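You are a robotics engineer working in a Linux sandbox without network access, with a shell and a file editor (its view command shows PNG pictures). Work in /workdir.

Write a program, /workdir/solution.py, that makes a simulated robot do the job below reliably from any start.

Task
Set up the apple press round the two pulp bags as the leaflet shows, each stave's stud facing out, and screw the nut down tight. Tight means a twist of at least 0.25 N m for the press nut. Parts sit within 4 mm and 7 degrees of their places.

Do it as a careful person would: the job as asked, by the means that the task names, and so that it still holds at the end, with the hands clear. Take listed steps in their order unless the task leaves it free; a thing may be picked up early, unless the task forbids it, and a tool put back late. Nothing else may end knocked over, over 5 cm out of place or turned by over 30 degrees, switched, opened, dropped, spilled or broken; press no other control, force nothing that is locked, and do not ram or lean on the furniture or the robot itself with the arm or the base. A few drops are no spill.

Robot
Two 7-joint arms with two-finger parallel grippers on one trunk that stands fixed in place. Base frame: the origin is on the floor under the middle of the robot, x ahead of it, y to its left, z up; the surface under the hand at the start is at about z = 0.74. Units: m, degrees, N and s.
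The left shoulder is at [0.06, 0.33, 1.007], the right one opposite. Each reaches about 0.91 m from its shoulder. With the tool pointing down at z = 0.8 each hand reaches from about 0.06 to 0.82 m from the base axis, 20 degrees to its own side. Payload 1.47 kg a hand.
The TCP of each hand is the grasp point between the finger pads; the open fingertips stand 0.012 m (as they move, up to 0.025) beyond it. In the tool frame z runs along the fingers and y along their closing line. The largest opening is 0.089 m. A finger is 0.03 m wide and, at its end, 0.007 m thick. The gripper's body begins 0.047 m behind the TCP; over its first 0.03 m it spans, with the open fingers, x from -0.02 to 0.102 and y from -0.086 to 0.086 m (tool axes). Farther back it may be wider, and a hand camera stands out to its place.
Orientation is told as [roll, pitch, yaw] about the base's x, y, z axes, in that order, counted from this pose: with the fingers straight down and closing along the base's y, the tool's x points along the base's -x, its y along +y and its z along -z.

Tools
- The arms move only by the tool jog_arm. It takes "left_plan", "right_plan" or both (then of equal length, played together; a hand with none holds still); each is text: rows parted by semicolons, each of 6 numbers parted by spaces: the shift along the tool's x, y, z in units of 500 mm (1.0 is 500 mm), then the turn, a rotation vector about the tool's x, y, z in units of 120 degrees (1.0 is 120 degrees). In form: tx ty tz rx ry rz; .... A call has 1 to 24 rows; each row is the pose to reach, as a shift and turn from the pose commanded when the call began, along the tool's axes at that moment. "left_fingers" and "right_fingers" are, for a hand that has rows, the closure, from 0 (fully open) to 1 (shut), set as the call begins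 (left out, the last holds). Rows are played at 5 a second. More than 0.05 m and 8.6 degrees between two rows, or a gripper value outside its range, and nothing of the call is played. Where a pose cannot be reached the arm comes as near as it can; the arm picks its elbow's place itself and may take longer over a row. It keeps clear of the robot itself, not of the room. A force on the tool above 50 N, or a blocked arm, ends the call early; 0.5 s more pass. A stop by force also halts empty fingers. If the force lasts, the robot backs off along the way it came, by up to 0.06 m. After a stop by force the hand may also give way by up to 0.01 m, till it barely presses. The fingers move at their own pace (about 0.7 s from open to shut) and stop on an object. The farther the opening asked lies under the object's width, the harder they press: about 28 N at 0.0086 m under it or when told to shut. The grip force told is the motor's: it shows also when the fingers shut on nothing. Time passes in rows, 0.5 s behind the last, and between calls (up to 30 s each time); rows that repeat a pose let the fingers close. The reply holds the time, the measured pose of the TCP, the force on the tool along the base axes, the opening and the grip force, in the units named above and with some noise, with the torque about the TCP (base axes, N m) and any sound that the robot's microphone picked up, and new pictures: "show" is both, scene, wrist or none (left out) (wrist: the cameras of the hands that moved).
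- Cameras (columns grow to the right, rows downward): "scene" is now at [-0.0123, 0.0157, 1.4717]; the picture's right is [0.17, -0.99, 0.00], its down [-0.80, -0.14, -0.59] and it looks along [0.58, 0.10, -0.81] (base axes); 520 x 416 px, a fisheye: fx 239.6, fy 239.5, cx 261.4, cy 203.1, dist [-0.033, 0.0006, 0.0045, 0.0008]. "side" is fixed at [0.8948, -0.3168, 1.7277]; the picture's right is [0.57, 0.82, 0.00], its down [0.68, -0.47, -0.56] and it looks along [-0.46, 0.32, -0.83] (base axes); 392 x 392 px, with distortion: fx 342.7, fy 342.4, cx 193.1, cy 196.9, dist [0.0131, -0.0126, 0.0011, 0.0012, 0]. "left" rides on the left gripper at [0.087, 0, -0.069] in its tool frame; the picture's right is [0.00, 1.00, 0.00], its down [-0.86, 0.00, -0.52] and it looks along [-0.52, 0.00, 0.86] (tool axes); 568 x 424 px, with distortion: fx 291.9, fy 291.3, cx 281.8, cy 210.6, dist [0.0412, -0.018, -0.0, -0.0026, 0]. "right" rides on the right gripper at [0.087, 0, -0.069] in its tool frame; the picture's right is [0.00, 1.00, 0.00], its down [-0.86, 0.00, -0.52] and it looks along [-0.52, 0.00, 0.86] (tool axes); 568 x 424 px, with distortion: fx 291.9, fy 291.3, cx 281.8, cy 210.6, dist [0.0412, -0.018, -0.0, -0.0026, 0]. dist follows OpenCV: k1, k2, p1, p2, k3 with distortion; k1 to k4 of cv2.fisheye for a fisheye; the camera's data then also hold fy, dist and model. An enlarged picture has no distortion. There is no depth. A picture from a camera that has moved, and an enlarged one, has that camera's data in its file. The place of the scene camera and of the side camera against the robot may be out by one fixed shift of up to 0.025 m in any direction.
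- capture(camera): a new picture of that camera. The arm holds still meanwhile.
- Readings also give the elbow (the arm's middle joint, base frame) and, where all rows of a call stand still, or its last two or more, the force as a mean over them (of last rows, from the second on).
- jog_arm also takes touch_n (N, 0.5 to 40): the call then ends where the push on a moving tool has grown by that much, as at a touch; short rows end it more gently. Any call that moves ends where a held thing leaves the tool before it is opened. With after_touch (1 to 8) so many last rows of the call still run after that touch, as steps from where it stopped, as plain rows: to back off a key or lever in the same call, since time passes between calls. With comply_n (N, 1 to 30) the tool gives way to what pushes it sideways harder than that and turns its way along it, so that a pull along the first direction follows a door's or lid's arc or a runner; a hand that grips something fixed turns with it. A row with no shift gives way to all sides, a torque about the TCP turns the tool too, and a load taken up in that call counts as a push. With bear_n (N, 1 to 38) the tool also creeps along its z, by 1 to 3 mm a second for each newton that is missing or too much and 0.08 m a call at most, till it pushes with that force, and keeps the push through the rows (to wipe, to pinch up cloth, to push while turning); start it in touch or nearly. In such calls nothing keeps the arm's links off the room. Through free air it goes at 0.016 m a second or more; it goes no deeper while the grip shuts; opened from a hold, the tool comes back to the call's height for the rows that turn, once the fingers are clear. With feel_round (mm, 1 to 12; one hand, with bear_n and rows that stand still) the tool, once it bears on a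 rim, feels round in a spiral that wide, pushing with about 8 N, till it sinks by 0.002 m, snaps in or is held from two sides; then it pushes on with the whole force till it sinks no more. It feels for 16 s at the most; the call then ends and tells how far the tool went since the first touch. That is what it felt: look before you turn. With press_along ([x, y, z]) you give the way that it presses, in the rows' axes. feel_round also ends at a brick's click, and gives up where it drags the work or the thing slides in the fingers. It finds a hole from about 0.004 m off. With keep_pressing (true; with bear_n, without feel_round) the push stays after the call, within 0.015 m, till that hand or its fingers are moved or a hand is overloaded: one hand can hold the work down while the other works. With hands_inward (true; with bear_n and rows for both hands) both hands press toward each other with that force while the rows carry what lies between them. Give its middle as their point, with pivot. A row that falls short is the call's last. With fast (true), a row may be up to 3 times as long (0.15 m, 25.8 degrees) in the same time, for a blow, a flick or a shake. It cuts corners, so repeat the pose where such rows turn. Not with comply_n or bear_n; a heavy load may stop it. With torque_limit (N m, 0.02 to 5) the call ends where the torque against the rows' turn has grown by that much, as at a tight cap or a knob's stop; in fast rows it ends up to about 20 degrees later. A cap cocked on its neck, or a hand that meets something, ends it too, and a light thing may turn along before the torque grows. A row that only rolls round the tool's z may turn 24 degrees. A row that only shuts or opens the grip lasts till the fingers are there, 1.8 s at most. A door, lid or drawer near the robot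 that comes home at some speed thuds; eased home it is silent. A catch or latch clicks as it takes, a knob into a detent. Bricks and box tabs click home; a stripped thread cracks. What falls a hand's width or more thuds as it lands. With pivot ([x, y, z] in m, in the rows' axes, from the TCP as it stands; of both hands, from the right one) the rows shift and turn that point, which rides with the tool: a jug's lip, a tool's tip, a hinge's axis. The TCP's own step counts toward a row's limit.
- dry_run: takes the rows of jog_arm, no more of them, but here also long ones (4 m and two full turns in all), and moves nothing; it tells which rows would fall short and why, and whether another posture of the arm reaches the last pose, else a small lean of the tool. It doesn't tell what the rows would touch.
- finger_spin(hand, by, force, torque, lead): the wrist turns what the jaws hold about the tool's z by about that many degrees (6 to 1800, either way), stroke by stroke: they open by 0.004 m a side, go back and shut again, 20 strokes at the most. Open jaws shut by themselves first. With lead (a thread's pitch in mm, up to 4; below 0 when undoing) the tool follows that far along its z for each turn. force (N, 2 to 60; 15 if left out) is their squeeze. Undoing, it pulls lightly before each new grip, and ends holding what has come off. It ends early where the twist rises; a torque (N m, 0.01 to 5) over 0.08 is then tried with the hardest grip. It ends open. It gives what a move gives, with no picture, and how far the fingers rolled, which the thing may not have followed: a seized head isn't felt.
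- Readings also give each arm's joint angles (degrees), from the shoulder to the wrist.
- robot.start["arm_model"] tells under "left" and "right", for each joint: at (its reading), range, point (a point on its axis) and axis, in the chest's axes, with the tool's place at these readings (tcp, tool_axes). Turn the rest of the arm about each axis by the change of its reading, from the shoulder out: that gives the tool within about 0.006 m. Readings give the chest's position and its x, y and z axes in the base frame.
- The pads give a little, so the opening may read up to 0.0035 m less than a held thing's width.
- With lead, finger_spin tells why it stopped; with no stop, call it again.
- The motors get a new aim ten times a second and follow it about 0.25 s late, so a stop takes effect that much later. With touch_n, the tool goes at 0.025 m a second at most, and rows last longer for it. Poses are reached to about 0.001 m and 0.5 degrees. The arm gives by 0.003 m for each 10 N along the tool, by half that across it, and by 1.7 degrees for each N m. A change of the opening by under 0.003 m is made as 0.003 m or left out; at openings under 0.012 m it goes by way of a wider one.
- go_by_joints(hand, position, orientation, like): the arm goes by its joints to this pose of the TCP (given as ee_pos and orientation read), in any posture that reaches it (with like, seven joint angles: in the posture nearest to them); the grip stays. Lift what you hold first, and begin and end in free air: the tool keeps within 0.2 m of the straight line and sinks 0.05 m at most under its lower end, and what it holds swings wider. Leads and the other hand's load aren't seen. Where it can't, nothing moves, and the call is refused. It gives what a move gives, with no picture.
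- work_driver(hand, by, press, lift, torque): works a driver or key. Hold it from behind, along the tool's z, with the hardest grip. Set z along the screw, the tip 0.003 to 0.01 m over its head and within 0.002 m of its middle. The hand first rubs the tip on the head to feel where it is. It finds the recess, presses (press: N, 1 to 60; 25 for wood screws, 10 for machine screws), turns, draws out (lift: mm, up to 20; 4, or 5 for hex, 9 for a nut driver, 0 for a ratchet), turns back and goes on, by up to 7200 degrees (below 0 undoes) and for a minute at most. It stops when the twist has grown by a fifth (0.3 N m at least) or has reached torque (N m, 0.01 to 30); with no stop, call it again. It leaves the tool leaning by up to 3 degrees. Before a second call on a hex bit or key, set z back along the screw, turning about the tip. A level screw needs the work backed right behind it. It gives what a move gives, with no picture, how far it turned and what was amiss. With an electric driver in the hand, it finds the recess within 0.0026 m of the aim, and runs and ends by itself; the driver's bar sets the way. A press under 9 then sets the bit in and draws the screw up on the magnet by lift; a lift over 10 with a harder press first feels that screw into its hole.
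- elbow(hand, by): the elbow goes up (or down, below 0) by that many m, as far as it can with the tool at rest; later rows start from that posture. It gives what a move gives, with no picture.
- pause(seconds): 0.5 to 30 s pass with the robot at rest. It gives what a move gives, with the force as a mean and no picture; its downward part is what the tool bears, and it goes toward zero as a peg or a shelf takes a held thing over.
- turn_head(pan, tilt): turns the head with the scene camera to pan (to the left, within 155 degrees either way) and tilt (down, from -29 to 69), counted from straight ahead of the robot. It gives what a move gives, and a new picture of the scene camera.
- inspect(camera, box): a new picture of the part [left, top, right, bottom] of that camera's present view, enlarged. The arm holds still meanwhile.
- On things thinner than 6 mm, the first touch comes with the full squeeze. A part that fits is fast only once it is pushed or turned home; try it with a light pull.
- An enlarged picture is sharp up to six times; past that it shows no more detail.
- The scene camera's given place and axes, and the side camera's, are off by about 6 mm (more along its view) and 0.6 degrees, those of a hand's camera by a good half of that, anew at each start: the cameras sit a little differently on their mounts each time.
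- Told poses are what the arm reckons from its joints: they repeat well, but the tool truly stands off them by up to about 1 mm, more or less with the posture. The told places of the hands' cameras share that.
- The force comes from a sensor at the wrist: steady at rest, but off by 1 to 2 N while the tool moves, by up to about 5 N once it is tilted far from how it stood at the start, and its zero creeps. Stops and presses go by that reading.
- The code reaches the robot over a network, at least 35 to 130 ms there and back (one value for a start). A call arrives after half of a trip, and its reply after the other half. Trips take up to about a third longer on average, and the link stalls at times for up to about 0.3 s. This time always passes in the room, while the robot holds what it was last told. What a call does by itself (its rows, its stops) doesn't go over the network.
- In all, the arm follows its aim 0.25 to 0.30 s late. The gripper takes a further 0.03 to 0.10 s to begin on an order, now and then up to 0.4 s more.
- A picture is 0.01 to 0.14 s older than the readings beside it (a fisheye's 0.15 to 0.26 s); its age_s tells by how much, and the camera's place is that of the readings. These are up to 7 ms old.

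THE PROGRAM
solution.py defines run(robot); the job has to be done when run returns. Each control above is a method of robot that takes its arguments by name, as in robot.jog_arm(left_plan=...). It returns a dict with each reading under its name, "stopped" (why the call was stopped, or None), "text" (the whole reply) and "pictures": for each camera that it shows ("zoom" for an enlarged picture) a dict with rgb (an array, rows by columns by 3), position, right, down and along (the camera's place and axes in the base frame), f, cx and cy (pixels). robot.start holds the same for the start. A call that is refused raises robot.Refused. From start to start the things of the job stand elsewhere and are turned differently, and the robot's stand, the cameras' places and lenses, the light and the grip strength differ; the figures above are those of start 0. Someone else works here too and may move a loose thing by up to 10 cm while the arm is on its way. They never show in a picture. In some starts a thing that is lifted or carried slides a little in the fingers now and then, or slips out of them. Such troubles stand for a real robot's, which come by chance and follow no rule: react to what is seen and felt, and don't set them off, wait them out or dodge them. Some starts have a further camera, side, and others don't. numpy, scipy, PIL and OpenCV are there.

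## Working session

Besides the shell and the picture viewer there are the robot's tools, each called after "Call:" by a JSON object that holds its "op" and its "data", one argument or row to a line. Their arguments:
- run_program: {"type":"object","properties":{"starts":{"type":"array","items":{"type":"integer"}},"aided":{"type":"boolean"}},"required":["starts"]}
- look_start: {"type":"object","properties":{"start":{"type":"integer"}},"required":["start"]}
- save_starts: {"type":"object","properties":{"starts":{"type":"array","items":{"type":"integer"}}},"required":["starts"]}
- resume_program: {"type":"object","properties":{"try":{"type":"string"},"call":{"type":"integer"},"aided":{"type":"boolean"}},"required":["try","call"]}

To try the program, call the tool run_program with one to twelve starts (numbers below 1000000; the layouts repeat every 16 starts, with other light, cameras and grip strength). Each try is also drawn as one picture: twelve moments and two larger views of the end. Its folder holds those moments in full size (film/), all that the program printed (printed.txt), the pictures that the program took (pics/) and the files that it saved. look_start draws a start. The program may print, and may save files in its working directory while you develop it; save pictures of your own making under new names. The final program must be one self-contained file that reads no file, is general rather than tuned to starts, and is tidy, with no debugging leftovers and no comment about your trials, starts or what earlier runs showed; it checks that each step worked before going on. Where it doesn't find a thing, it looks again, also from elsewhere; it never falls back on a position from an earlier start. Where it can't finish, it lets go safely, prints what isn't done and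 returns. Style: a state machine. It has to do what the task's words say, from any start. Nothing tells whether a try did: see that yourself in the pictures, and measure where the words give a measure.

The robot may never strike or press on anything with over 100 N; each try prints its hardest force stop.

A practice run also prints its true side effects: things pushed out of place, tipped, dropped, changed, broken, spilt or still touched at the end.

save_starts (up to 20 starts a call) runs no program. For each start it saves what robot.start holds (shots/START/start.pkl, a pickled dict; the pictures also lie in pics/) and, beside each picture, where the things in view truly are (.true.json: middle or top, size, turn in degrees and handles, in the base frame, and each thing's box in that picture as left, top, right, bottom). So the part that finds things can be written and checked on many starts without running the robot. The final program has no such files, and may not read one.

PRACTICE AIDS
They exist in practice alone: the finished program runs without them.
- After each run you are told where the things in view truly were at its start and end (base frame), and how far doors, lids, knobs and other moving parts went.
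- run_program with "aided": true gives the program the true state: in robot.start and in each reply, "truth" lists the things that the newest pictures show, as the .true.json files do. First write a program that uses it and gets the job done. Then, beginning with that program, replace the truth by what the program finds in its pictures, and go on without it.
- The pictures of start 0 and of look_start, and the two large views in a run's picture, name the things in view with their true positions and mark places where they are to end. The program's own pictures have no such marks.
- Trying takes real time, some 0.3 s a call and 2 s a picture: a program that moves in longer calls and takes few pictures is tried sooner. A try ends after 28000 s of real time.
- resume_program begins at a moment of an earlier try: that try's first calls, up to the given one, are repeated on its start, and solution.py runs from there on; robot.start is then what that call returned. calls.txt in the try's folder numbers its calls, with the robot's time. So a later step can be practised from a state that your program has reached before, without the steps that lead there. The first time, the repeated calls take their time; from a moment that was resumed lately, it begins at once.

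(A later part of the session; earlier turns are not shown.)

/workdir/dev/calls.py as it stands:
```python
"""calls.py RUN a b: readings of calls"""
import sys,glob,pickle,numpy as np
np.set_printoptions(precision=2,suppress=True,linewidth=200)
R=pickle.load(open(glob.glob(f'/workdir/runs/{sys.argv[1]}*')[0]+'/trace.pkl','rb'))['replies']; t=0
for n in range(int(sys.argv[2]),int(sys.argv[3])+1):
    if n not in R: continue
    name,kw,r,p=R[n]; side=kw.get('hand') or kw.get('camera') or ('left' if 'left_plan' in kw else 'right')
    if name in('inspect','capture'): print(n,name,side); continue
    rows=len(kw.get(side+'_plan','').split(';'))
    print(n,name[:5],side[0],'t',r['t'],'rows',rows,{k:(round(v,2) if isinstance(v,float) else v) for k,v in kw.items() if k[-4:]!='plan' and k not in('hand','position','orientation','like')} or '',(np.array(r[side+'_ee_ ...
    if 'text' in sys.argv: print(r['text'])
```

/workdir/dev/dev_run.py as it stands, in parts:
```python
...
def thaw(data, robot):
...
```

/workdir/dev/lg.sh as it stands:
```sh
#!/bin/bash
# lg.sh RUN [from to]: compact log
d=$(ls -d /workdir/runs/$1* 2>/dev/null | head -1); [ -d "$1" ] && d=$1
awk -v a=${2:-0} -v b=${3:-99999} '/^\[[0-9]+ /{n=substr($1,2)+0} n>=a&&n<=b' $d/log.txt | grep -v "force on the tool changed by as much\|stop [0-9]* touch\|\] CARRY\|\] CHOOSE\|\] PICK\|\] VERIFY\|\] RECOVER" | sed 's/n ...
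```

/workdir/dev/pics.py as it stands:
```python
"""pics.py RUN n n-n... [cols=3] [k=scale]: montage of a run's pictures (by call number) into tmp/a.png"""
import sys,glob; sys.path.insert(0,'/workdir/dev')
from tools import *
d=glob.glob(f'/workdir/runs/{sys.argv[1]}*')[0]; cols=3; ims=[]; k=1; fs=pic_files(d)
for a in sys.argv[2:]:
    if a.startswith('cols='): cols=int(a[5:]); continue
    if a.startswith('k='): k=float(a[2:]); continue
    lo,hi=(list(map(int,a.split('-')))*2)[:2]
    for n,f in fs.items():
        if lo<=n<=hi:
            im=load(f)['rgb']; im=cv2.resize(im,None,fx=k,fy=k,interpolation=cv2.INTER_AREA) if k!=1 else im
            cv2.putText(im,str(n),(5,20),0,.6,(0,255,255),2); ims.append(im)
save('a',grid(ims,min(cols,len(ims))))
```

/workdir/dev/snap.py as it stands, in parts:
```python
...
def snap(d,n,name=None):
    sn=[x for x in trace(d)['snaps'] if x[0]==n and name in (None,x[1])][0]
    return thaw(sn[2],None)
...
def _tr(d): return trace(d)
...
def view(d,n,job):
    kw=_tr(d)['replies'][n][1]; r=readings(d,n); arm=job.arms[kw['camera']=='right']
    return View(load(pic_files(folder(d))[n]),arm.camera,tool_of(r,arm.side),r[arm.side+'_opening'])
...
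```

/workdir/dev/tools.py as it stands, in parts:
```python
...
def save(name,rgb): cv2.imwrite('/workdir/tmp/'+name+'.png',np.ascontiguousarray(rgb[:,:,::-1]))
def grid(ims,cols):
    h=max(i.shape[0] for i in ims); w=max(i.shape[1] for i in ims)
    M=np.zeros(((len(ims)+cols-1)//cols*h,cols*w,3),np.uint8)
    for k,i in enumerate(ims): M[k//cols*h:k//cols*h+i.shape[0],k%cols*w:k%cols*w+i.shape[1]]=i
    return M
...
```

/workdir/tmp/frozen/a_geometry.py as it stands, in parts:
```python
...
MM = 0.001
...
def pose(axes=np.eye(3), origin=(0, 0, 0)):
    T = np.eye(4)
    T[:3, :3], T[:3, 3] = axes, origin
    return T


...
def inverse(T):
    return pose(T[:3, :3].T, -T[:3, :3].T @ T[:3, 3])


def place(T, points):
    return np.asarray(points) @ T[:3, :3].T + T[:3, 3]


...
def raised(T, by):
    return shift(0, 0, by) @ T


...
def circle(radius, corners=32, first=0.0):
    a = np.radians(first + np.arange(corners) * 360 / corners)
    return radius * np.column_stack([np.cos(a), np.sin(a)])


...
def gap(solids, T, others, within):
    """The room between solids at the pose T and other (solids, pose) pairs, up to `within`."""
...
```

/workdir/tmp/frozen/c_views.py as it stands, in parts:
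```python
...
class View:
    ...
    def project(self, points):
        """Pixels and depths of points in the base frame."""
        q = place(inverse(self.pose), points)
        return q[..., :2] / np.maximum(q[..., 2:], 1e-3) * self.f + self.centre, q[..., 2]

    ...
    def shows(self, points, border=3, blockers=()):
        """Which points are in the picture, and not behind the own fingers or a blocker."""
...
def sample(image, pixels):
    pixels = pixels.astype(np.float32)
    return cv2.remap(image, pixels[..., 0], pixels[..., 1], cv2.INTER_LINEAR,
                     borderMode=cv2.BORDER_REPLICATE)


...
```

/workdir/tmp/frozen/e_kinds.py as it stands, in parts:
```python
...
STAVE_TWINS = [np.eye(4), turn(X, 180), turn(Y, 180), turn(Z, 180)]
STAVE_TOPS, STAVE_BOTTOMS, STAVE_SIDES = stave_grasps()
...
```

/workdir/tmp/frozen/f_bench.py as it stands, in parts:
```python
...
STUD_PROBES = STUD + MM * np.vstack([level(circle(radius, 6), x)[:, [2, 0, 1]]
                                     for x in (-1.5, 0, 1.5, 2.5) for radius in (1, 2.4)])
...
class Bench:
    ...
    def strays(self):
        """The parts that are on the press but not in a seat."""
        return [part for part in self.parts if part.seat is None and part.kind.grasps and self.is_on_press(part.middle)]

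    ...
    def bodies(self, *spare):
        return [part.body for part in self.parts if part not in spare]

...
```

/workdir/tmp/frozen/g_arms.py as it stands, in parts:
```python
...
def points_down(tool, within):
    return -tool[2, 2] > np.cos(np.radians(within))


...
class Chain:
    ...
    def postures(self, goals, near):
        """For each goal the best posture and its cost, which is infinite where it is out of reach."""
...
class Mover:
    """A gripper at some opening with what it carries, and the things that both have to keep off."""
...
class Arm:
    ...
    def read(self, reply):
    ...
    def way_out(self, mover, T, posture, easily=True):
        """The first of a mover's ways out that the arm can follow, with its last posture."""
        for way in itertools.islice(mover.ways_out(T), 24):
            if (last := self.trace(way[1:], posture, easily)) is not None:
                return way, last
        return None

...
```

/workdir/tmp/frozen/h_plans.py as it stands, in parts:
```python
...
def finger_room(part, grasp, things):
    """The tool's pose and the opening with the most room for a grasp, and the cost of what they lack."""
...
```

Call:
{"op": "run_program", "data": {
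  "starts": [313,492,470,446,401,439,443,316]
}}

```text
start 313: the program ran to its end; ended at 1417 s after 688 calls; force stops 0; side effects: none; picture: runs/048_start313/film.png
truly, at the start (base frame, m): pulp bag middle [0.43, 0.265, 0.784], turned 94.0 degrees; half plate middle [0.448, 0.443, 0.761], turned -4.0 degrees; pulp bag middle [0.436, 0.184, 0.784], turned -86.0 degrees; half plate middle [0.392, -0.563, 0.761], turned -49.0 degrees; stave middle [0.648, 0.366, 0.746], turned 81.0 degrees; stave middle [0.668, 0.32, 0.747], turned -82.0 degrees; stave middle [0.319, 0.129, 0.746], turned 176.0 degrees; stave middle [0.382, 0.394, 0.746], turned -118.0 degrees; stave middle [0.531, 0.09, 0.746], turned -5.0 degrees; stave middle [0.308, -0.106, 0.752], turned 65.0 degrees; stave middle [0.308, -0.261, 0.752], turned -83.0 degrees; stave middle [0.657, -0.402, 0.749], turned 76.0 degrees; stave middle [0.425, -0.438, 0.746], turned -80.0 degrees; stave middle [0.553, -0.511, 0.746], turned 144.0 degrees; press hoop middle [0.429, -0.277, 0.748], turned 9.0 degrees; bridge block middle [0.34, 0.053, 0.752], turned -176.0 degrees
truly, at the end (base frame, m): pulp bag middle [0.536, -0.02, 0.816], turned 91.0 degrees; half plate middle [0.536, -0.081, 0.877], turned -90.0 degrees; pulp bag middle [0.533, -0.081, 0.816], turned -90.0 degrees; half plate middle [0.535, -0.019, 0.877], turned 90.0 degrees; stave middle [0.597, -0.071, 0.832], turned 72.0 degrees; stave middle [0.497, -0.104, 0.832], turned -36.0 degrees; stave middle [0.574, 0.003, 0.832], turned 144.0 degrees; stave middle [0.597, -0.03, 0.832], turned 108.0 degrees; stave middle [0.536, -0.116, 0.832], turned 0.0 degrees; stave middle [0.473, -0.03, 0.832], turned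 -108.0 degrees; stave middle [0.574, -0.104, 0.832], turned 36.0 degrees; stave middle [0.472, -0.07, 0.832], turned -72.0 degrees; stave middle [0.535, 0.015, 0.832], turned -180.0 degrees; stave middle [0.496, 0.002, 0.832], turned -144.0 degrees; press hoop middle [0.536, -0.051, 0.87], turned 90.0 degrees; bridge block middle [0.535, -0.051, 0.91], turned 90.0 degrees
LINE_UP: the stave has slid too far in the fingers
PICK: the stave left the left hand
CHOOSE: no washer is in sight
The press is set up and the nut is tight.

start 492: the program ran to its end; ended at 1671 s after 846 calls; force stops 0; side effects: none; picture: runs/048_start492/film.png
truly, at the start (base frame, m): pulp bag middle [0.39, 0.289, 0.784], turned 89.0 degrees; half plate middle [0.35, 0.485, 0.761], turned 26.0 degrees; pulp bag middle [0.388, 0.208, 0.784], turned -91.0 degrees; half plate middle [0.335, -0.458, 0.761], turned -56.0 degrees; stave middle [0.5, 0.364, 0.746], turned 173.0 degrees; stave middle [0.585, 0.435, 0.746], turned 54.0 degrees; stave middle [0.494, 0.247, 0.754], turned 142.0 degrees; stave middle [0.498, 0.139, 0.777], turned 171.0 degrees; stave middle [0.3, 0.309, 0.749], turned -25.0 degrees; stave middle [0.602, -0.296, 0.746], turned 161.0 degrees; stave middle [0.558, -0.139, 0.768], turned 93.0 degrees; stave middle [0.465, -0.466, 0.746], turned -170.0 degrees; stave middle [0.529, -0.381, 0.796], turned 179.0 degrees; stave middle [0.618, -0.164, 0.748], turned 165.0 degrees; press hoop middle [0.353, -0.263, 0.748], turned 0.0 degrees; bridge block middle [0.262, 0.063, 0.752], turned -90.0 degrees
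truly, at the end (base frame, m): pulp bag middle [0.486, 0.03, 0.816], turned 91.0 degrees; half plate middle [0.485, -0.033, 0.877], turned -90.0 degrees; pulp bag middle [0.486, -0.03, 0.816], turned -90.0 degrees; half plate middle [0.486, 0.032, 0.877], turned 89.0 degrees; stave middle [0.423, 0.02, 0.832], turned -108.0 degrees; stave middle [0.523, -0.053, 0.832], turned 36.0 degrees; stave middle [0.485, 0.065, 0.832], turned -180.0 degrees; stave middle [0.422, -0.02, 0.832], turned -72.0 degrees; stave middle [0.547, -0.02, 0.832], turned 72.0 degrees; stave middle [0.447, 0.053, 0.832], turned -144.0 degrees; stave middle [0.446, -0.053, 0.832], turned -37.0 degrees; stave middle [0.524, 0.053, 0.832], turned 144.0 degrees; stave middle [0.547, 0.02, 0.832], turned 109.0 degrees; stave middle [0.485, -0.066, 0.832], turned 0.0 degrees; press hoop middle [0.485, 0.0, 0.87], turned 90.0 degrees; bridge block middle [0.486, 0.0, 0.91], turned -90.0 degrees
LOOK: the right arm has no clear way
PICK: the right hand missed the stave
PICK: the left hand missed the stave
LOOK: the right arm has no clear way
PICK: the right arm fell short
PICK: the right arm fell short
LOOK: the right arm has no clear way
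PICK: the left hand missed the stave
PICK: the nut left the left hand
The press is set up and the nut is tight.

start 470: the program ran to its end; ended at 1271 s after 623 calls; force stops 0; side effects: none; picture: runs/048_start470/film.png
truly, at the start (base frame, m): pulp bag middle [0.42, 0.376, 0.784], turned 90.0 degrees; half plate middle [0.418, 0.563, 0.761], turned -166.0 degrees; pulp bag middle [0.42, 0.294, 0.784], turned -90.0 degrees; half plate middle [0.412, -0.337, 0.761], turned -18.0 degrees; stave middle [0.554, 0.546, 0.746], turned 131.0 degrees; stave middle [0.654, 0.527, 0.746], turned -153.0 degrees; stave middle [0.682, 0.435, 0.746], turned 82.0 degrees; stave middle [0.487, 0.23, 0.746], turned 138.0 degrees; stave middle [0.652, 0.361, 0.746], turned -27.0 degrees; stave middle [0.508, -0.375, 0.746], turned -137.0 degrees; stave middle [0.687, -0.242, 0.746], turned 179.0 degrees; stave middle [0.424, -0.042, 0.754], turned -179.0 degrees; stave middle [0.639, -0.074, 0.746], turned 18.0 degrees; stave middle [0.379, -0.239, 0.746], turned 59.0 degrees; press hoop middle [0.435, -0.135, 0.748], turned 0.0 degrees; bridge block middle [0.325, 0.149, 0.752], turned -147.0 degrees
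truly, at the end (base frame, m): pulp bag middle [0.536, 0.129, 0.816], turned 91.0 degrees; half plate middle [0.535, 0.131, 0.877], turned 90.0 degrees; pulp bag middle [0.535, 0.069, 0.816], turned -90.0 degrees; half plate middle [0.535, 0.068, 0.877], turned -90.0 degrees; stave middle [0.535, 0.165, 0.832], turned 180.0 degrees; stave middle [0.473, 0.12, 0.832], turned -108.0 degrees; stave middle [0.496, 0.047, 0.832], turned -36.0 degrees; stave middle [0.574, 0.047, 0.832], turned 36.0 degrees; stave middle [0.497, 0.153, 0.832], turned -144.0 degrees; stave middle [0.573, 0.153, 0.832], turned 144.0 degrees; stave middle [0.534, 0.034, 0.832], turned 0.0 degrees; stave middle [0.597, 0.12, 0.832], turned 108.0 degrees; stave middle [0.597, 0.08, 0.832], turned 72.0 degrees; stave middle [0.473, 0.08, 0.832], turned -72.0 degrees; press hoop middle [0.535, 0.1, 0.87], turned -90.0 degrees; bridge block middle [0.536, 0.1, 0.91], turned -90.0 degrees
LINE_UP: the left arm was stopped (stopped (left hand): the arm was blocked (arm near the other arm); the commanded pose is now the measured one)
INSPECT: the stud was not on the side that was looked at
The press is set up and the nut is tight.

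start 446: the program ran to its end; ended at 1155 s after 587 calls; force stops 0; side effects: none; picture: runs/048_start446/film.png
truly, at the start (base frame, m): pulp bag middle [0.37, 0.276, 0.784], turned 90.0 degrees; half plate middle [0.334, 0.468, 0.761], turned 163.0 degrees; pulp bag middle [0.37, 0.194, 0.784], turned -90.0 degrees; half plate middle [0.386, -0.415, 0.761], turned 126.0 degrees; stave middle [0.276, 0.187, 0.746], turned 168.0 degrees; stave middle [0.457, 0.327, 0.746], turned -5.0 degrees; stave middle [0.57, 0.471, 0.746], turned -2.0 degrees; stave middle [0.659, 0.341, 0.748], turned -118.0 degrees; stave middle [0.501, 0.462, 0.746], turned -29.0 degrees; stave middle [0.505, -0.135, 0.746], turned 115.0 degrees; stave middle [0.251, -0.229, 0.746], turned -175.0 degrees; stave middle [0.586, -0.09, 0.746], turned 170.0 degrees; stave middle [0.617, -0.359, 0.746], turned -124.0 degrees; stave middle [0.55, -0.438, 0.746], turned 123.0 degrees; press hoop middle [0.385, -0.235, 0.748], turned 0.0 degrees; bridge block middle [0.286, 0.021, 0.752], turned 53.0 degrees
truly, at the end (base frame, m): pulp bag middle [0.486, 0.029, 0.816], turned 91.0 degrees; half plate middle [0.485, -0.032, 0.877], turned -90.0 degrees; pulp bag middle [0.486, -0.031, 0.816], turned -91.0 degrees; half plate middle [0.485, 0.032, 0.877], turned 90.0 degrees; stave middle [0.548, -0.02, 0.832], turned 72.0 degrees; stave middle [0.423, -0.02, 0.832], turned -71.0 degrees; stave middle [0.447, 0.053, 0.832], turned -144.0 degrees; stave middle [0.423, 0.02, 0.832], turned -108.0 degrees; stave middle [0.523, 0.053, 0.832], turned 144.0 degrees; stave middle [0.485, -0.066, 0.832], turned 0.0 degrees; stave middle [0.447, -0.053, 0.832],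 turned -36.0 degrees; stave middle [0.524, -0.053, 0.832], turned 36.0 degrees; stave middle [0.547, 0.02, 0.832], turned 108.0 degrees; stave middle [0.486, 0.065, 0.832], turned 180.0 degrees; press hoop middle [0.485, 0.0, 0.87], turned 89.0 degrees; bridge block middle [0.485, 0.0, 0.91], turned 90.0 degrees
The press is set up and the nut is tight.

start 401: the program ran to its end; ended at 1759 s after 846 calls; force stops 0; side effects: none; picture: runs/048_start401/film.png
truly, at the start (base frame, m): pulp bag middle [0.412, 0.179, 0.784], turned 91.0 degrees; half plate middle [0.463, 0.322, 0.761], turned 53.0 degrees; pulp bag middle [0.413, 0.097, 0.784], turned -89.0 degrees; half plate middle [0.343, -0.463, 0.761], turned 67.0 degrees; stave middle [0.651, 0.045, 0.746], turned 136.0 degrees; stave middle [0.321, 0.063, 0.752], turned -47.0 degrees; stave middle [0.671, 0.148, 0.746], turned -69.0 degrees; stave middle [0.402, 0.034, 0.746], turned 88.0 degrees; stave middle [0.631, 0.307, 0.748], turned 39.0 degrees; stave middle [0.457, -0.481, 0.746], turned 123.0 degrees; stave middle [0.68, -0.289, 0.746], turned -162.0 degrees; stave middle [0.657, -0.462, 0.746], turned -155.0 degrees; stave middle [0.674, -0.382, 0.796], turned 135.0 degrees; stave middle [0.599, -0.524, 0.746], turned 99.0 degrees; press hoop middle [0.435, -0.335, 0.748], turned 0.0 degrees; bridge block middle [0.325, -0.027, 0.752], turned 95.0 degrees
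truly, at the end (base frame, m): pulp bag middle [0.388, 0.244, 0.767], turned -98.0 degrees; half plate middle [0.463, 0.322, 0.761], turned 53.0 degrees; pulp bag middle [0.535, -0.071, 0.816], turned 89.0 degrees; half plate middle [0.343, -0.463, 0.761], turned 67.0 degrees; stave middle [0.651, 0.045, 0.746], turned 136.0 degrees; stave middle [0.321, 0.063, 0.752], turned -47.0 degrees; stave middle [0.671, 0.148, 0.746], turned -69.0 degrees; stave middle [0.402, 0.034, 0.746], turned 88.0 degrees; stave middle [0.631, 0.307, 0.748], turned 39.0 degrees; stave middle [0.457, -0.481, 0.746], turned 123.0 degrees; stave middle [0.68, -0.289, 0.746], turned -162.0 degrees; stave middle [0.657, -0.462, 0.746], turned -155.0 degrees; stave middle [0.674, -0.382, 0.796], turned 135.0 degrees; stave middle [0.599, -0.524, 0.746], turned 99.0 degrees; press hoop middle [0.435, -0.335, 0.748], turned 0.0 degrees; bridge block middle [0.325, -0.027, 0.752], turned 95.0 degrees
PICK: the bag left the left hand
CHOOSE: no bag is in sight
CHOOSE: no bag is in sight
CHOOSE: no bag is in sight
CHOOSE: no bag is in sight
CHOOSE: no bag is in sight
CHOOSE: no bag is in sight
CHOOSE: no bag is in sight
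CHOOSE: no bag is in sight
CHOOSE: no bag is in sight
CHOOSE: no bag is in sight
CHOOSE: no bag is in sight
CHOOSE: no bag is in sight
CHOOSE: no bag is in sight
CHOOSE: no bag is in sight
CHOOSE: no bag is in sight
CHOOSE: no bag is in sight
CHOOSE: no bag is in sight
CHOOSE: no bag is in sight
CHOOSE: no bag is in sight
Not done: 1 x bag not set, 5 x stave not set, 5 x stave not set, 1 x hoop not set, 2 x half plate not set, 1 x bridge not set, 1 x washer not set, 1 x nut not set, nut not tight.

start 439: the program ran to its end; ended at 1924 s after 925 calls; force stops 0; side effects: none; picture: runs/048_start439/film.png
truly, at the start (base frame, m): pulp bag middle [0.374, 0.24, 0.784], turned 87.0 degrees; half plate middle [0.382, 0.429, 0.761], turned 172.0 degrees; pulp bag middle [0.37, 0.159, 0.784], turned -93.0 degrees; half plate middle [0.324, -0.478, 0.761], turned -172.0 degrees; stave middle [0.676, 0.328, 0.796], turned 15.0 degrees; stave middle [0.287, 0.255, 0.749], turned -15.0 degrees; stave middle [0.455, 0.134, 0.746], turned 169.0 degrees; stave middle [0.544, 0.426, 0.746], turned -95.0 degrees; stave middle [0.623, 0.132, 0.746], turned -171.0 degrees; stave middle [0.629, -0.173, 0.746], turned -113.0 degrees; stave middle [0.54, -0.411, 0.746], turned 170.0 degrees; stave middle [0.436, -0.506, 0.746], turned 38.0 degrees; stave middle [0.675, -0.276, 0.746], turned -162.0 degrees; stave middle [0.475, -0.412, 0.746], turned -18.0 degrees; press hoop middle [0.431, -0.289, 0.748], turned 2.0 degrees; bridge block middle [0.357, 0.045, 0.752], turned -100.0 degrees
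truly, at the end (base frame, m): pulp bag middle [0.537, -0.021, 0.816], turned 91.0 degrees; half plate middle [0.382, 0.429, 0.761], turned 172.0 degrees; pulp bag middle [0.535, -0.08, 0.816], turned -92.0 degrees; half plate middle [0.324, -0.478, 0.761], turned -172.0 degrees; stave middle [0.473, -0.03, 0.832], turned -108.0 degrees; stave middle [0.289, 0.256, 0.746], turned -7.0 degrees; stave middle [0.455, 0.134, 0.746], turned 169.0 degrees; stave middle [0.597, -0.031, 0.832], turned 108.0 degrees; stave middle [0.623, 0.132, 0.746], turned -171.0 degrees; stave middle [0.573, 0.003, 0.832], turned 144.0 degrees; stave middle [0.54, -0.411, 0.746], turned 170.0 degrees; stave middle [0.535, 0.015, 0.832], turned 180.0 degrees; stave middle [0.473, -0.071, 0.832], turned -73.0 degrees; stave middle [0.497, 0.003, 0.832], turned -144.0 degrees; press hoop middle [0.431, -0.289, 0.748], turned 2.0 degrees; bridge block middle [0.357, 0.045, 0.752], turned -100.0 degrees
VERIFY: the stave does not have its stud out
CHOOSE: no stave can be reached
CHOOSE: no stave can be reached
CHOOSE: no stave can be reached
CHOOSE: no stave can be reached
CHOOSE: no stave can be reached
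CHOOSE: no stave can be reached
CHOOSE: no stave can be reached
CHOOSE: no stave can be reached
CHOOSE: no stave can be reached
CHOOSE: no stave can be reached
CHOOSE: no stave can be reached
CHOOSE: no stave can be reached
CHOOSE: no stave can be reached
CHOOSE: no stave can be reached
CHOOSE: no stave can be reached
CHOOSE: no stave can be reached
CHOOSE: no stave can be reached
CHOOSE: no stave can be reached
Not done: 5 x stave not set, 1 x hoop not set, 2 x half plate not set, 1 x bridge not set, 1 x washer not set, 1 x nut not set, nut not tight.

start 443: the program ran to its end; ended at 1422 s after 681 calls; force stops 0; side effects: none; picture: runs/048_start443/film.png
truly, at the start (base frame, m): pulp bag middle [0.383, 0.302, 0.784], turned 84.0 degrees; half plate middle [0.54, 0.482, 0.761], turned -5.0 degrees; pulp bag middle [0.375, 0.221, 0.784], turned -96.0 degrees; half plate middle [0.48, -0.476, 0.761], turned -174.0 degrees; stave middle [0.381, 0.448, 0.746], turned -153.0 degrees; stave middle [0.403, 0.489, 0.746], turned 21.0 degrees; stave middle [0.631, 0.402, 0.748], turned 23.0 degrees; stave middle [0.525, 0.149, 0.746], turned -24.0 degrees; stave middle [0.641, 0.285, 0.746], turned -14.0 degrees; stave middle [0.639, -0.193, 0.747], turned -13.0 degrees; stave middle [0.655, -0.42, 0.746], turned -25.0 degrees; stave middle [0.384, -0.46, 0.746], turned 56.0 degrees; stave middle [0.389, -0.527, 0.746], turned 71.0 degrees; stave middle [0.669, -0.254, 0.746], turned 170.0 degrees; press hoop middle [0.427, -0.242, 0.748], turned 12.0 degrees; bridge block middle [0.33, 0.086, 0.752], turned -33.0 degrees
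truly, at the end (base frame, m): pulp bag middle [0.536, 0.029, 0.816], turned 91.0 degrees; half plate middle [0.535, 0.031, 0.877], turned 90.0 degrees; pulp bag middle [0.536, -0.03, 0.816], turned -91.0 degrees; half plate middle [0.534, -0.033, 0.877], turned -90.0 degrees; stave middle [0.597, -0.02, 0.832], turned 72.0 degrees; stave middle [0.574, -0.054, 0.832], turned 36.0 degrees; stave middle [0.535, -0.066, 0.832], turned 0.0 degrees; stave middle [0.597, 0.02, 0.832], turned 108.0 degrees; stave middle [0.473, 0.02, 0.832], turned -108.0 degrees; stave middle [0.473, -0.02, 0.832], turned -71.0 degrees; stave middle [0.573, 0.053, 0.832], turned 145.0 degrees; stave middle [0.496, 0.053, 0.832], turned -144.0 degrees; stave middle [0.535, 0.065, 0.832], turned -180.0 degrees; stave middle [0.496, -0.053, 0.832], turned -36.0 degrees; press hoop middle [0.536, 0.0, 0.87], turned 90.0 degrees; bridge block middle [0.535, 0.0, 0.91], turned -90.0 degrees
INSPECT: the stud was not on the side that was looked at
INSPECT: the stud was not on the side that was looked at
LINE_UP: the stave has slid too far in the fingers
PICK: the left hand missed the half plate
The press is set up and the nut is tight.

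start 316: the program ran to its end; ended at 1342 s after 697 calls; force stops 0; side effects: none; picture: runs/048_start316/film.png
truly, at the start (base frame, m): pulp bag middle [0.39, 0.29, 0.784], turned 89.0 degrees; half plate middle [0.35, 0.485, 0.761], turned 26.0 degrees; pulp bag middle [0.388, 0.208, 0.784], turned -91.0 degrees; half plate middle [0.335, -0.458, 0.761], turned -56.0 degrees; stave middle [0.499, 0.364, 0.746], turned 173.0 degrees; stave middle [0.585, 0.435, 0.746], turned 54.0 degrees; stave middle [0.494, 0.248, 0.754], turned 142.0 degrees; stave middle [0.498, 0.139, 0.777], turned 172.0 degrees; stave middle [0.3, 0.309, 0.749], turned -25.0 degrees; stave middle [0.602, -0.296, 0.746], turned 161.0 degrees; stave middle [0.558, -0.138, 0.768], turned 93.0 degrees; stave middle [0.465, -0.466, 0.746], turned -170.0 degrees; stave middle [0.53, -0.381, 0.796], turned 179.0 degrees; stave middle [0.618, -0.164, 0.748], turned 165.0 degrees; press hoop middle [0.353, -0.263, 0.748], turned 0.0 degrees; bridge block middle [0.262, 0.063, 0.752], turned -90.0 degrees
truly, at the end (base frame, m): pulp bag middle [0.485, 0.03, 0.816], turned 91.0 degrees; half plate middle [0.485, -0.031, 0.877], turned -90.0 degrees; pulp bag middle [0.486, -0.03, 0.816], turned -91.0 degrees; half plate middle [0.485, 0.032, 0.877], turned 90.0 degrees; stave middle [0.446, 0.053, 0.832], turned -144.0 degrees; stave middle [0.523, -0.053, 0.832], turned 36.0 degrees; stave middle [0.484, 0.066, 0.832], turned 180.0 degrees; stave middle [0.423, -0.02, 0.832], turned -72.0 degrees; stave middle [0.547, -0.02, 0.832], turned 72.0 degrees; stave middle [0.422, 0.02, 0.832], turned -108.0 degrees; stave middle [0.446, -0.053, 0.832], turned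 -36.0 degrees; stave middle [0.523, 0.053, 0.832], turned 144.0 degrees; stave middle [0.547, 0.02, 0.832], turned 108.0 degrees; stave middle [0.485, -0.065, 0.832], turned 0.0 degrees; press hoop middle [0.485, 0.0, 0.87], turned 90.0 degrees; bridge block middle [0.485, 0.001, 0.91], turned -90.0 degrees
LOOK: the right arm has no clear way
LOOK: the right arm has no clear way
PICK: the right hand missed the stave
PICK: the right arm fell short
PICK: the right hand missed the stave
The press is set up and the nut is tight.
```

```bash
cd /workdir && W=170 bash dev/lg.sh 048_start439 | grep -B14 -A8 "does not have its stud"; echo; W=170 bash dev/lg.sh 048_start401 | grep -B8 -A8 "left the left"
```

```text
 grip 10.1 [0.6 -0.2 0.5] [-0.9 0. 0.2]
[214 t=461,125] LINE_UP Placing l stave at [432 -237 950] tip [477 -74 894] z [-0.11 0.33 -0.94] o0.02 seat 5
 load stave q 0.847 n 96.0 [0.1 0.3 0.2 0.2 0. 0.2]
 press press base q 0.871 n 233.0 [0.3 0.2 -0. -0. 0. 0.1]
[218 t=470,125] INSPECT 
 load stave q 0.799 n 76.0 [0.3 -0.3 -0.7 0.1 -0.2 -0.1]
 stud True flip 0 [0.73 0.24 nan nan]
[223 t=479,126] LINE_UP Placing l stave at [435 136 950] tip [478 -74 895] z [-0.1 0.34 -0.93] o0.02 seat 5
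 load stave q 0.868 n 96.0 [-0.3 0.3 0.7 0.2 0.4 0.5]
 press press base q 0.848 n 234.0 [0.3 -0.4 0. -0. -0. -0. ]
[228 t=489,126] SEAT 
 feel True [-2.7 -1.1 -7.7 -0.2 0.2 0.1] [0.2 0.7 0.8 0.01 -0.18 -0.05]
 seated stave True q 0.872 n 108.0 [0.6 0.8 0. 0.9 0.1 -0.7]
 stud False flip 180 [0.03 -1.02 -0.81 0.29]
 SETBACK the stave does not have its stud out
[235 t=500,127] SURVEY 
 refit rack False q 0.817 c 0.183 n 1155.0 [0.6 -0.4 -0.8 0. -0. 0. ]
 found press:1 leafl:1 rack:2 bag:2 tray:1 bridg:1 hoop:1 washe:1 nut:1 half :2 stave:10 
 SETBACK no stave can be reached
[245 t=530,142] SURVEY 
 refit half plate False q 0.714 c 0.911 n 833.0 [0.1 -0.1 -0.2 -0. 0. 0.1]
 found press:1 leafl:1 rack:2 bag:2 tray:1 bridg:1 hoop:1 washe:1 nut:1 half :2 stave:10 
 SETBACK no stave can be reached

[7 t=11,2] CALIBRATE 
 calibrate 0.894 [535.16 -100.48 740.1 ] -0.075 [-3.9 1.3 1.5 -0.5 0.3 -0. ] [6.6 -0.9 2.3 0.1 -0.1 -0.3]
 found press:1 leafl:1 rack:2 bag:2 tray:1 bridg:1 hoop:1 washe:1 nut:1 half :2 stave:10 
[45 t=63,61] LOOK Pick l bag at [412 180 783] tip [30 28 80] z [0.17 0.01 -0.98] o0.05 way 2
 refit bag True q 0.684 c 0.852 n 53.0 [-0.4 -1.8 0.6 0. -0. -0.1]
 ease [0.8 -0.5 -0.1 -0.3 -0.1 -0.1] [-0.1 -0.2 -0.1]
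 grip 37.5 [0. -0.4 0.2] [-0.1 0.3 -0.2]
 stop 51 stopped in row 6 (left hand): the held thing left the tool; the commanded pose is now the measured one
 SETBACK the bag left the left hand
[52 t=104,61] SURVEY 
 refit nut False q 0.635 c 0.538 n 208.0 [0.9 -0.2 -0.1 0. 0. 0.6]
 found press:1 leafl:1 rack:2 bag:1 tray:1 bridg:1 hoop:1 washe:1 nut:1 half :2 stave:10 MISSING bag
[59 t=112,71] SURVEY 
 found press:1 leafl:1 rack:2 bag:1 tray:1 bridg:1 hoop:1 washe:1 nut:1 half :2 stave:10 MISSING bag
[98 t=173,106] LOOK Pick l bag at [414 96 783] tip [30 28 80] z [-0.17 -0. -0.99] o0.05 way 2
 refit bag True q 0.552 c 0.884 n 98.0 [-0.2 -0. -0.1 -0. 0.1 0.4]
 ease [-0.6 0.8 -0.2 -0.2 0.2 -0.1] [-0.4 -0.2 -0.3]
```

```bash
cd /workdir && cat > tmp/t14.py <<'E'
exec(open('/workdir/dev/snap.py').read())
run='048_start439'; tr=_tr(run); R=tr['replies']; ims=[]
print([(k,R[k][0]) for k in range(214,237) if R[k][0] in('inspect','capture')])
for n,name in ((223,'line_up'),(228,'seat')):
    pass
sn=[s for s in tr['snaps'] if s[1]=='verify' and 225<s[0]<236][0]; job=thaw(sn[2],None); part=job.plan.part
for k in range(sn[0]+1,236):
    if R[k][0]=='inspect':
        v=view(run,k,job); im=cv2.resize(v.rgb,None,fx=2,fy=2,interpolation=cv2.INTER_CUBIC); ims.append(im.copy())
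        for tw in STAVE_TWINS:
            pts=place(part.pose@tw,STUD_PROBES); pts=pts[v.shows(pts,3,[*job.bench.bodies(part),(BOARD,part.pose@tw)])]
            if len(pts):
                px=v.project(pts)[0]; print(k,len(pts),sample(v.smooth,px[None])[0].mean(0),v.camera.bench_colour)
                for p in px: cv2.circle(im,tuple((p*2+.5).round().astype(int).tolist()),1,(0,255,255),-1)
        ims.append(im)
save('a',grid(ims,2))
E
python3 tmp/t14.py
```

```text
[(218, 'inspect'), (223, 'inspect'), (228, 'inspect'), (234, 'inspect')]
234 48 [239.49 220.2  149.45] [182.22 157.02 123.72]
234 48 [194.42 104.39  76.07] [182.22 157.02 123.72]
234 48 [74.13 17.72 10.09] [182.22 157.02 123.72]
234 48 [109.3   69.56  36.31] [182.22 157.02 123.72]
```

View /workdir/tmp/a.png

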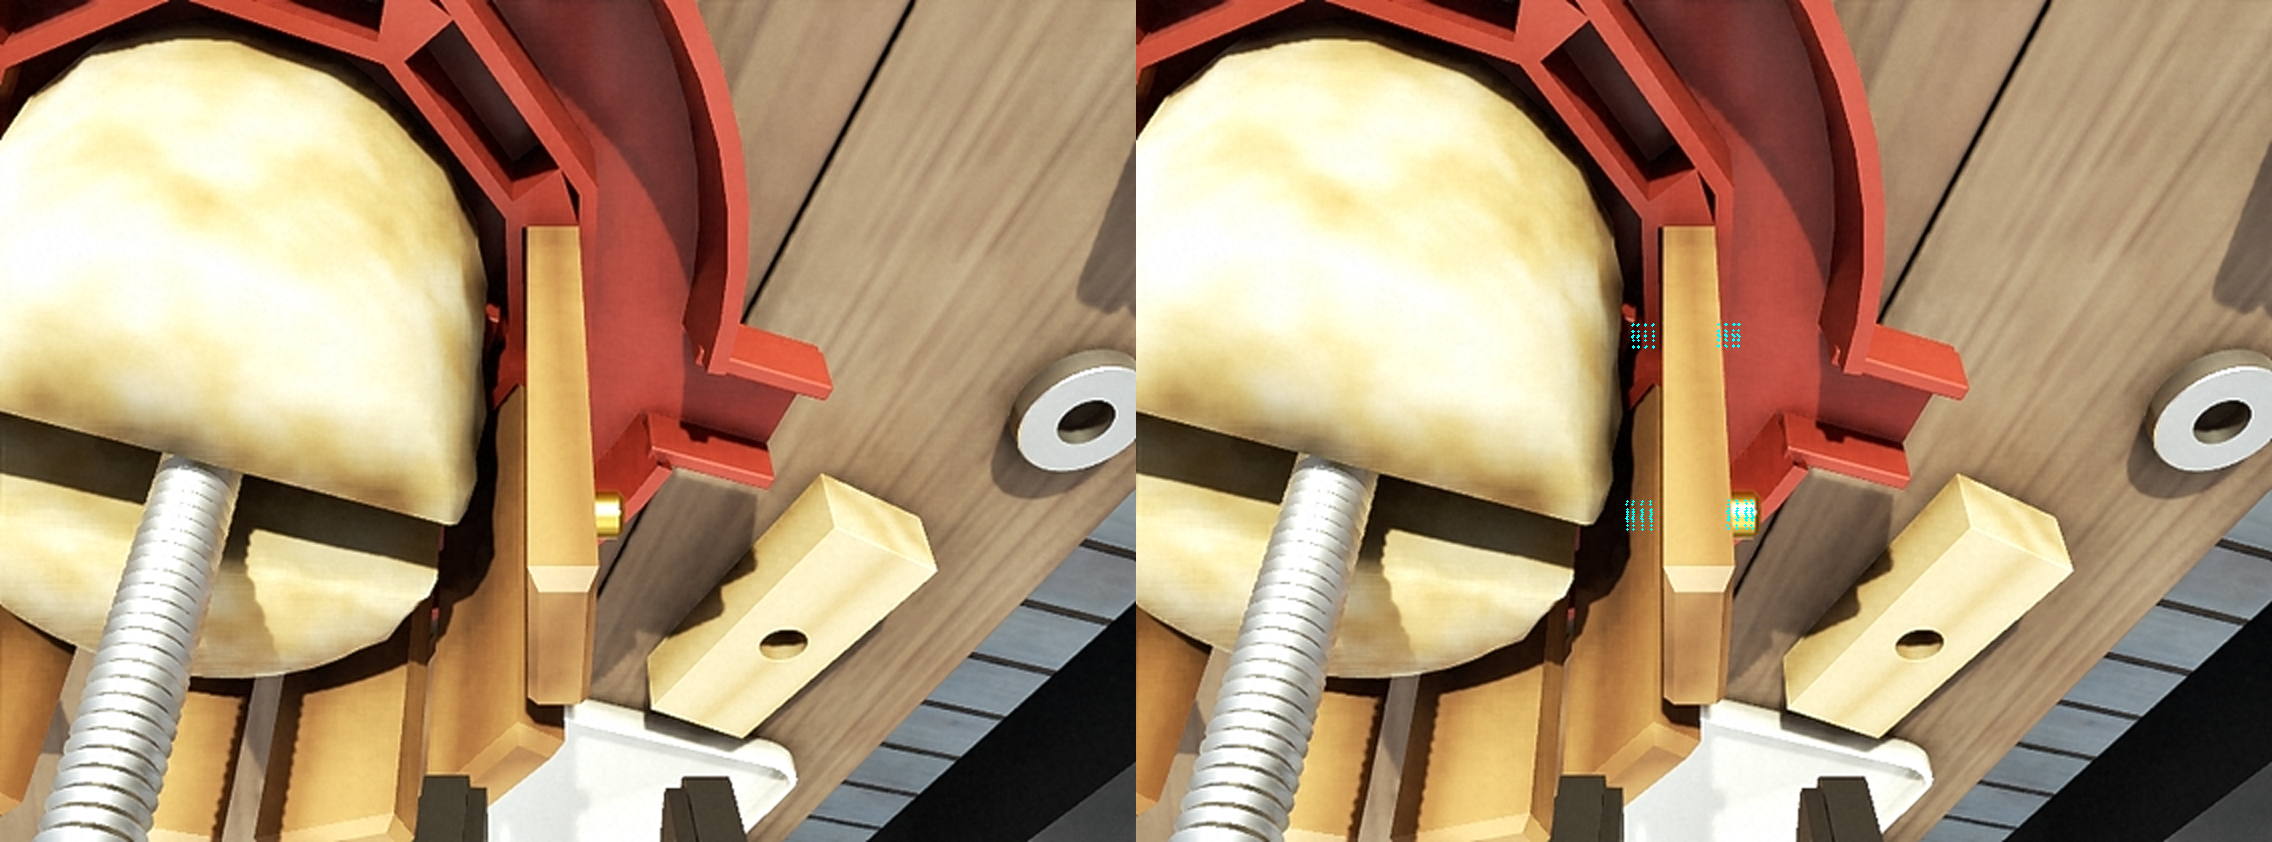

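```bash
cd /workdir && cat > tmp/t15.py <<'E'
exec(open('/workdir/dev/snap.py').read())
run='048_start439'; tr=_tr(run)
sn=[s for s in tr['snaps'] if s[1]=='choose' and s[0]>236][0]; job=thaw(sn[2],None); b=job.bench
print([(p.kind.name,(p.middle*1000).round(),p.pose[:3,:3].round(2).tolist()) for p in b.strays()])
part=b.strays()[0]; things=b.bodies(part)
for arm in job.arms:
  for g in STAVE_TOPS+STAVE_BOTTOMS:
    T=part.pose@g.pose
    if not points_down(T,60): continue
    (q,),(c,)=arm.chain.postures([T],arm.joints)
    if c<np.inf:
        fr=finger_room(part,g,things)
        print(arm.side,round(c,2),fr[0],fr[1] and (bool(arm.way_out(Mover(fr[1][1],things+[part.body]),T,q)),bool(arm.way_out(Mover(g.width,things,[(part.shape,inverse(T)@part.pose)]),T,q))))
m=Mover(.01,things,[(part.shape,inverse(T)@part.pose)])
print([round(1000*gap(STAVE,raised(part.pose,h*MM),things,.01),1) for h in range(0,60,4)])
E
python3 tmp/t15.py; python3 dev/calls.py 048_start401 47 53; python3 dev/pics.py 048_start401 48 54-59 cols=2
```

```text
[('stave', array([473., -71., 833.]), [[-0.95, 0.3, 0.0], [-0.3, -0.95, -0.0], [-0.0, -0.0, 1.0]])]
left 0.3 0.3910838548754434 (True, False)
left 0.84 0.3910838548754434 (True, False)
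left 0.38 0.10328348459355285 (True, False)
left 0.82 0.10328348459355285 (True, False)
left 0.27 1.037517404227147 (True, False)
left 0.86 1.037517404227147 (True, False)
left 0.6 0.15293608897600386 (True, False)
left 0.88 0.15293608897600386 (True, False)
left 0.39 0.23260526033973727 (True, False)
left 1.2 0.23260526033973727 (True, False)
left 0.36 0.12782606282611209 (True, False)
left 1.17 0.12782606282611209 (True, False)
right 0.59 0.3910838548754434 (True, False)
right 0.36 0.3910838548754434 (True, False)
right 0.65 0.10328348459355285 (True, False)
right 0.37 0.10328348459355285 (True, False)
right 0.54 1.037517404227147 (True, False)
right 0.35 1.037517404227147 (True, False)
right 0.72 0.15293608897600386 (True, False)
right 0.4 0.15293608897600386 (True, False)
right 0.32 0.23260526033973727 (True, False)
right 0.58 0.23260526033973727 (True, False)
right 0.32 0.4312961012909655 (True, False)
right 0.67 0.4312961012909655 (True, False)
right 0.32 0.12782606282611209 (True, False)
right 0.52 0.12782606282611209 (True, False)
right 0.35 0.17238011053872726 (True, False)
right 0.78 0.17238011053872726 (True, False)
[np.float64(-3.8), np.float64(-6.0), np.float64(-6.7), np.float64(-3.6), np.float64(0.4), np.float64(4.4), np.float64(6.7), np.float64(6.7), np.float64(6.7), np.float64(6.7), np.float64(6.7), np.float64(6.7), np.float64(6.7), np.float64(6.7), np.float64(6.7)]
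47 go_by l t 96.0 rows 1  [383.1 177.8 882.4] [  -0.5   10.1 -178.7] F [-0.5 -0.4 -0.1] M [ 0.04 -0.06  0.  ] w 0.0499 
48 inspect left
49 jog_a l t 100.1 rows 15 {'touch_n': 6} [386.3 178.6 823.6] [   0.1    9.9 -178.6] F [-0.1 -0.2 -0.1] M [ 0.03 -0.02  0.  ] w 0.0499 
50 jog_a l t 101.7 rows 1 {'left_fingers': 1.0} [386.4 178.4 824. ] [   0.1   10.  -178.6] F [ 0.  -0.4  0.2] M [ 0.03 -0.04 -0.01] w 0.0375 
51 jog_a l t 103.4 rows 10  [386.1 178.3 934.9] [   0.2   10.  -178.6] F [-0.3  0.   0.1] M [ 0.   -0.05 -0.01] w 0.0 stopped in row 6 (left hand): the held thing left the tool; 
52 pause r t 104.5 rows 1 {'seconds': 0.5} [ 335.4 -586.  1078.4] [-10.   20.8 176. ] F [-0.1  0.2  0. ] M [-0.03 -0.02 -0.03] w 0.0888 
53 jog_a l t 105.9 rows 1 {'left_fingers': 0.0} [386.2 178.2 935. ] [   0.2    9.9 -178.6] F [-0.4 -0.3 -0.3] M [ 0.05 -0.07 -0.01] w 0.0888 
```

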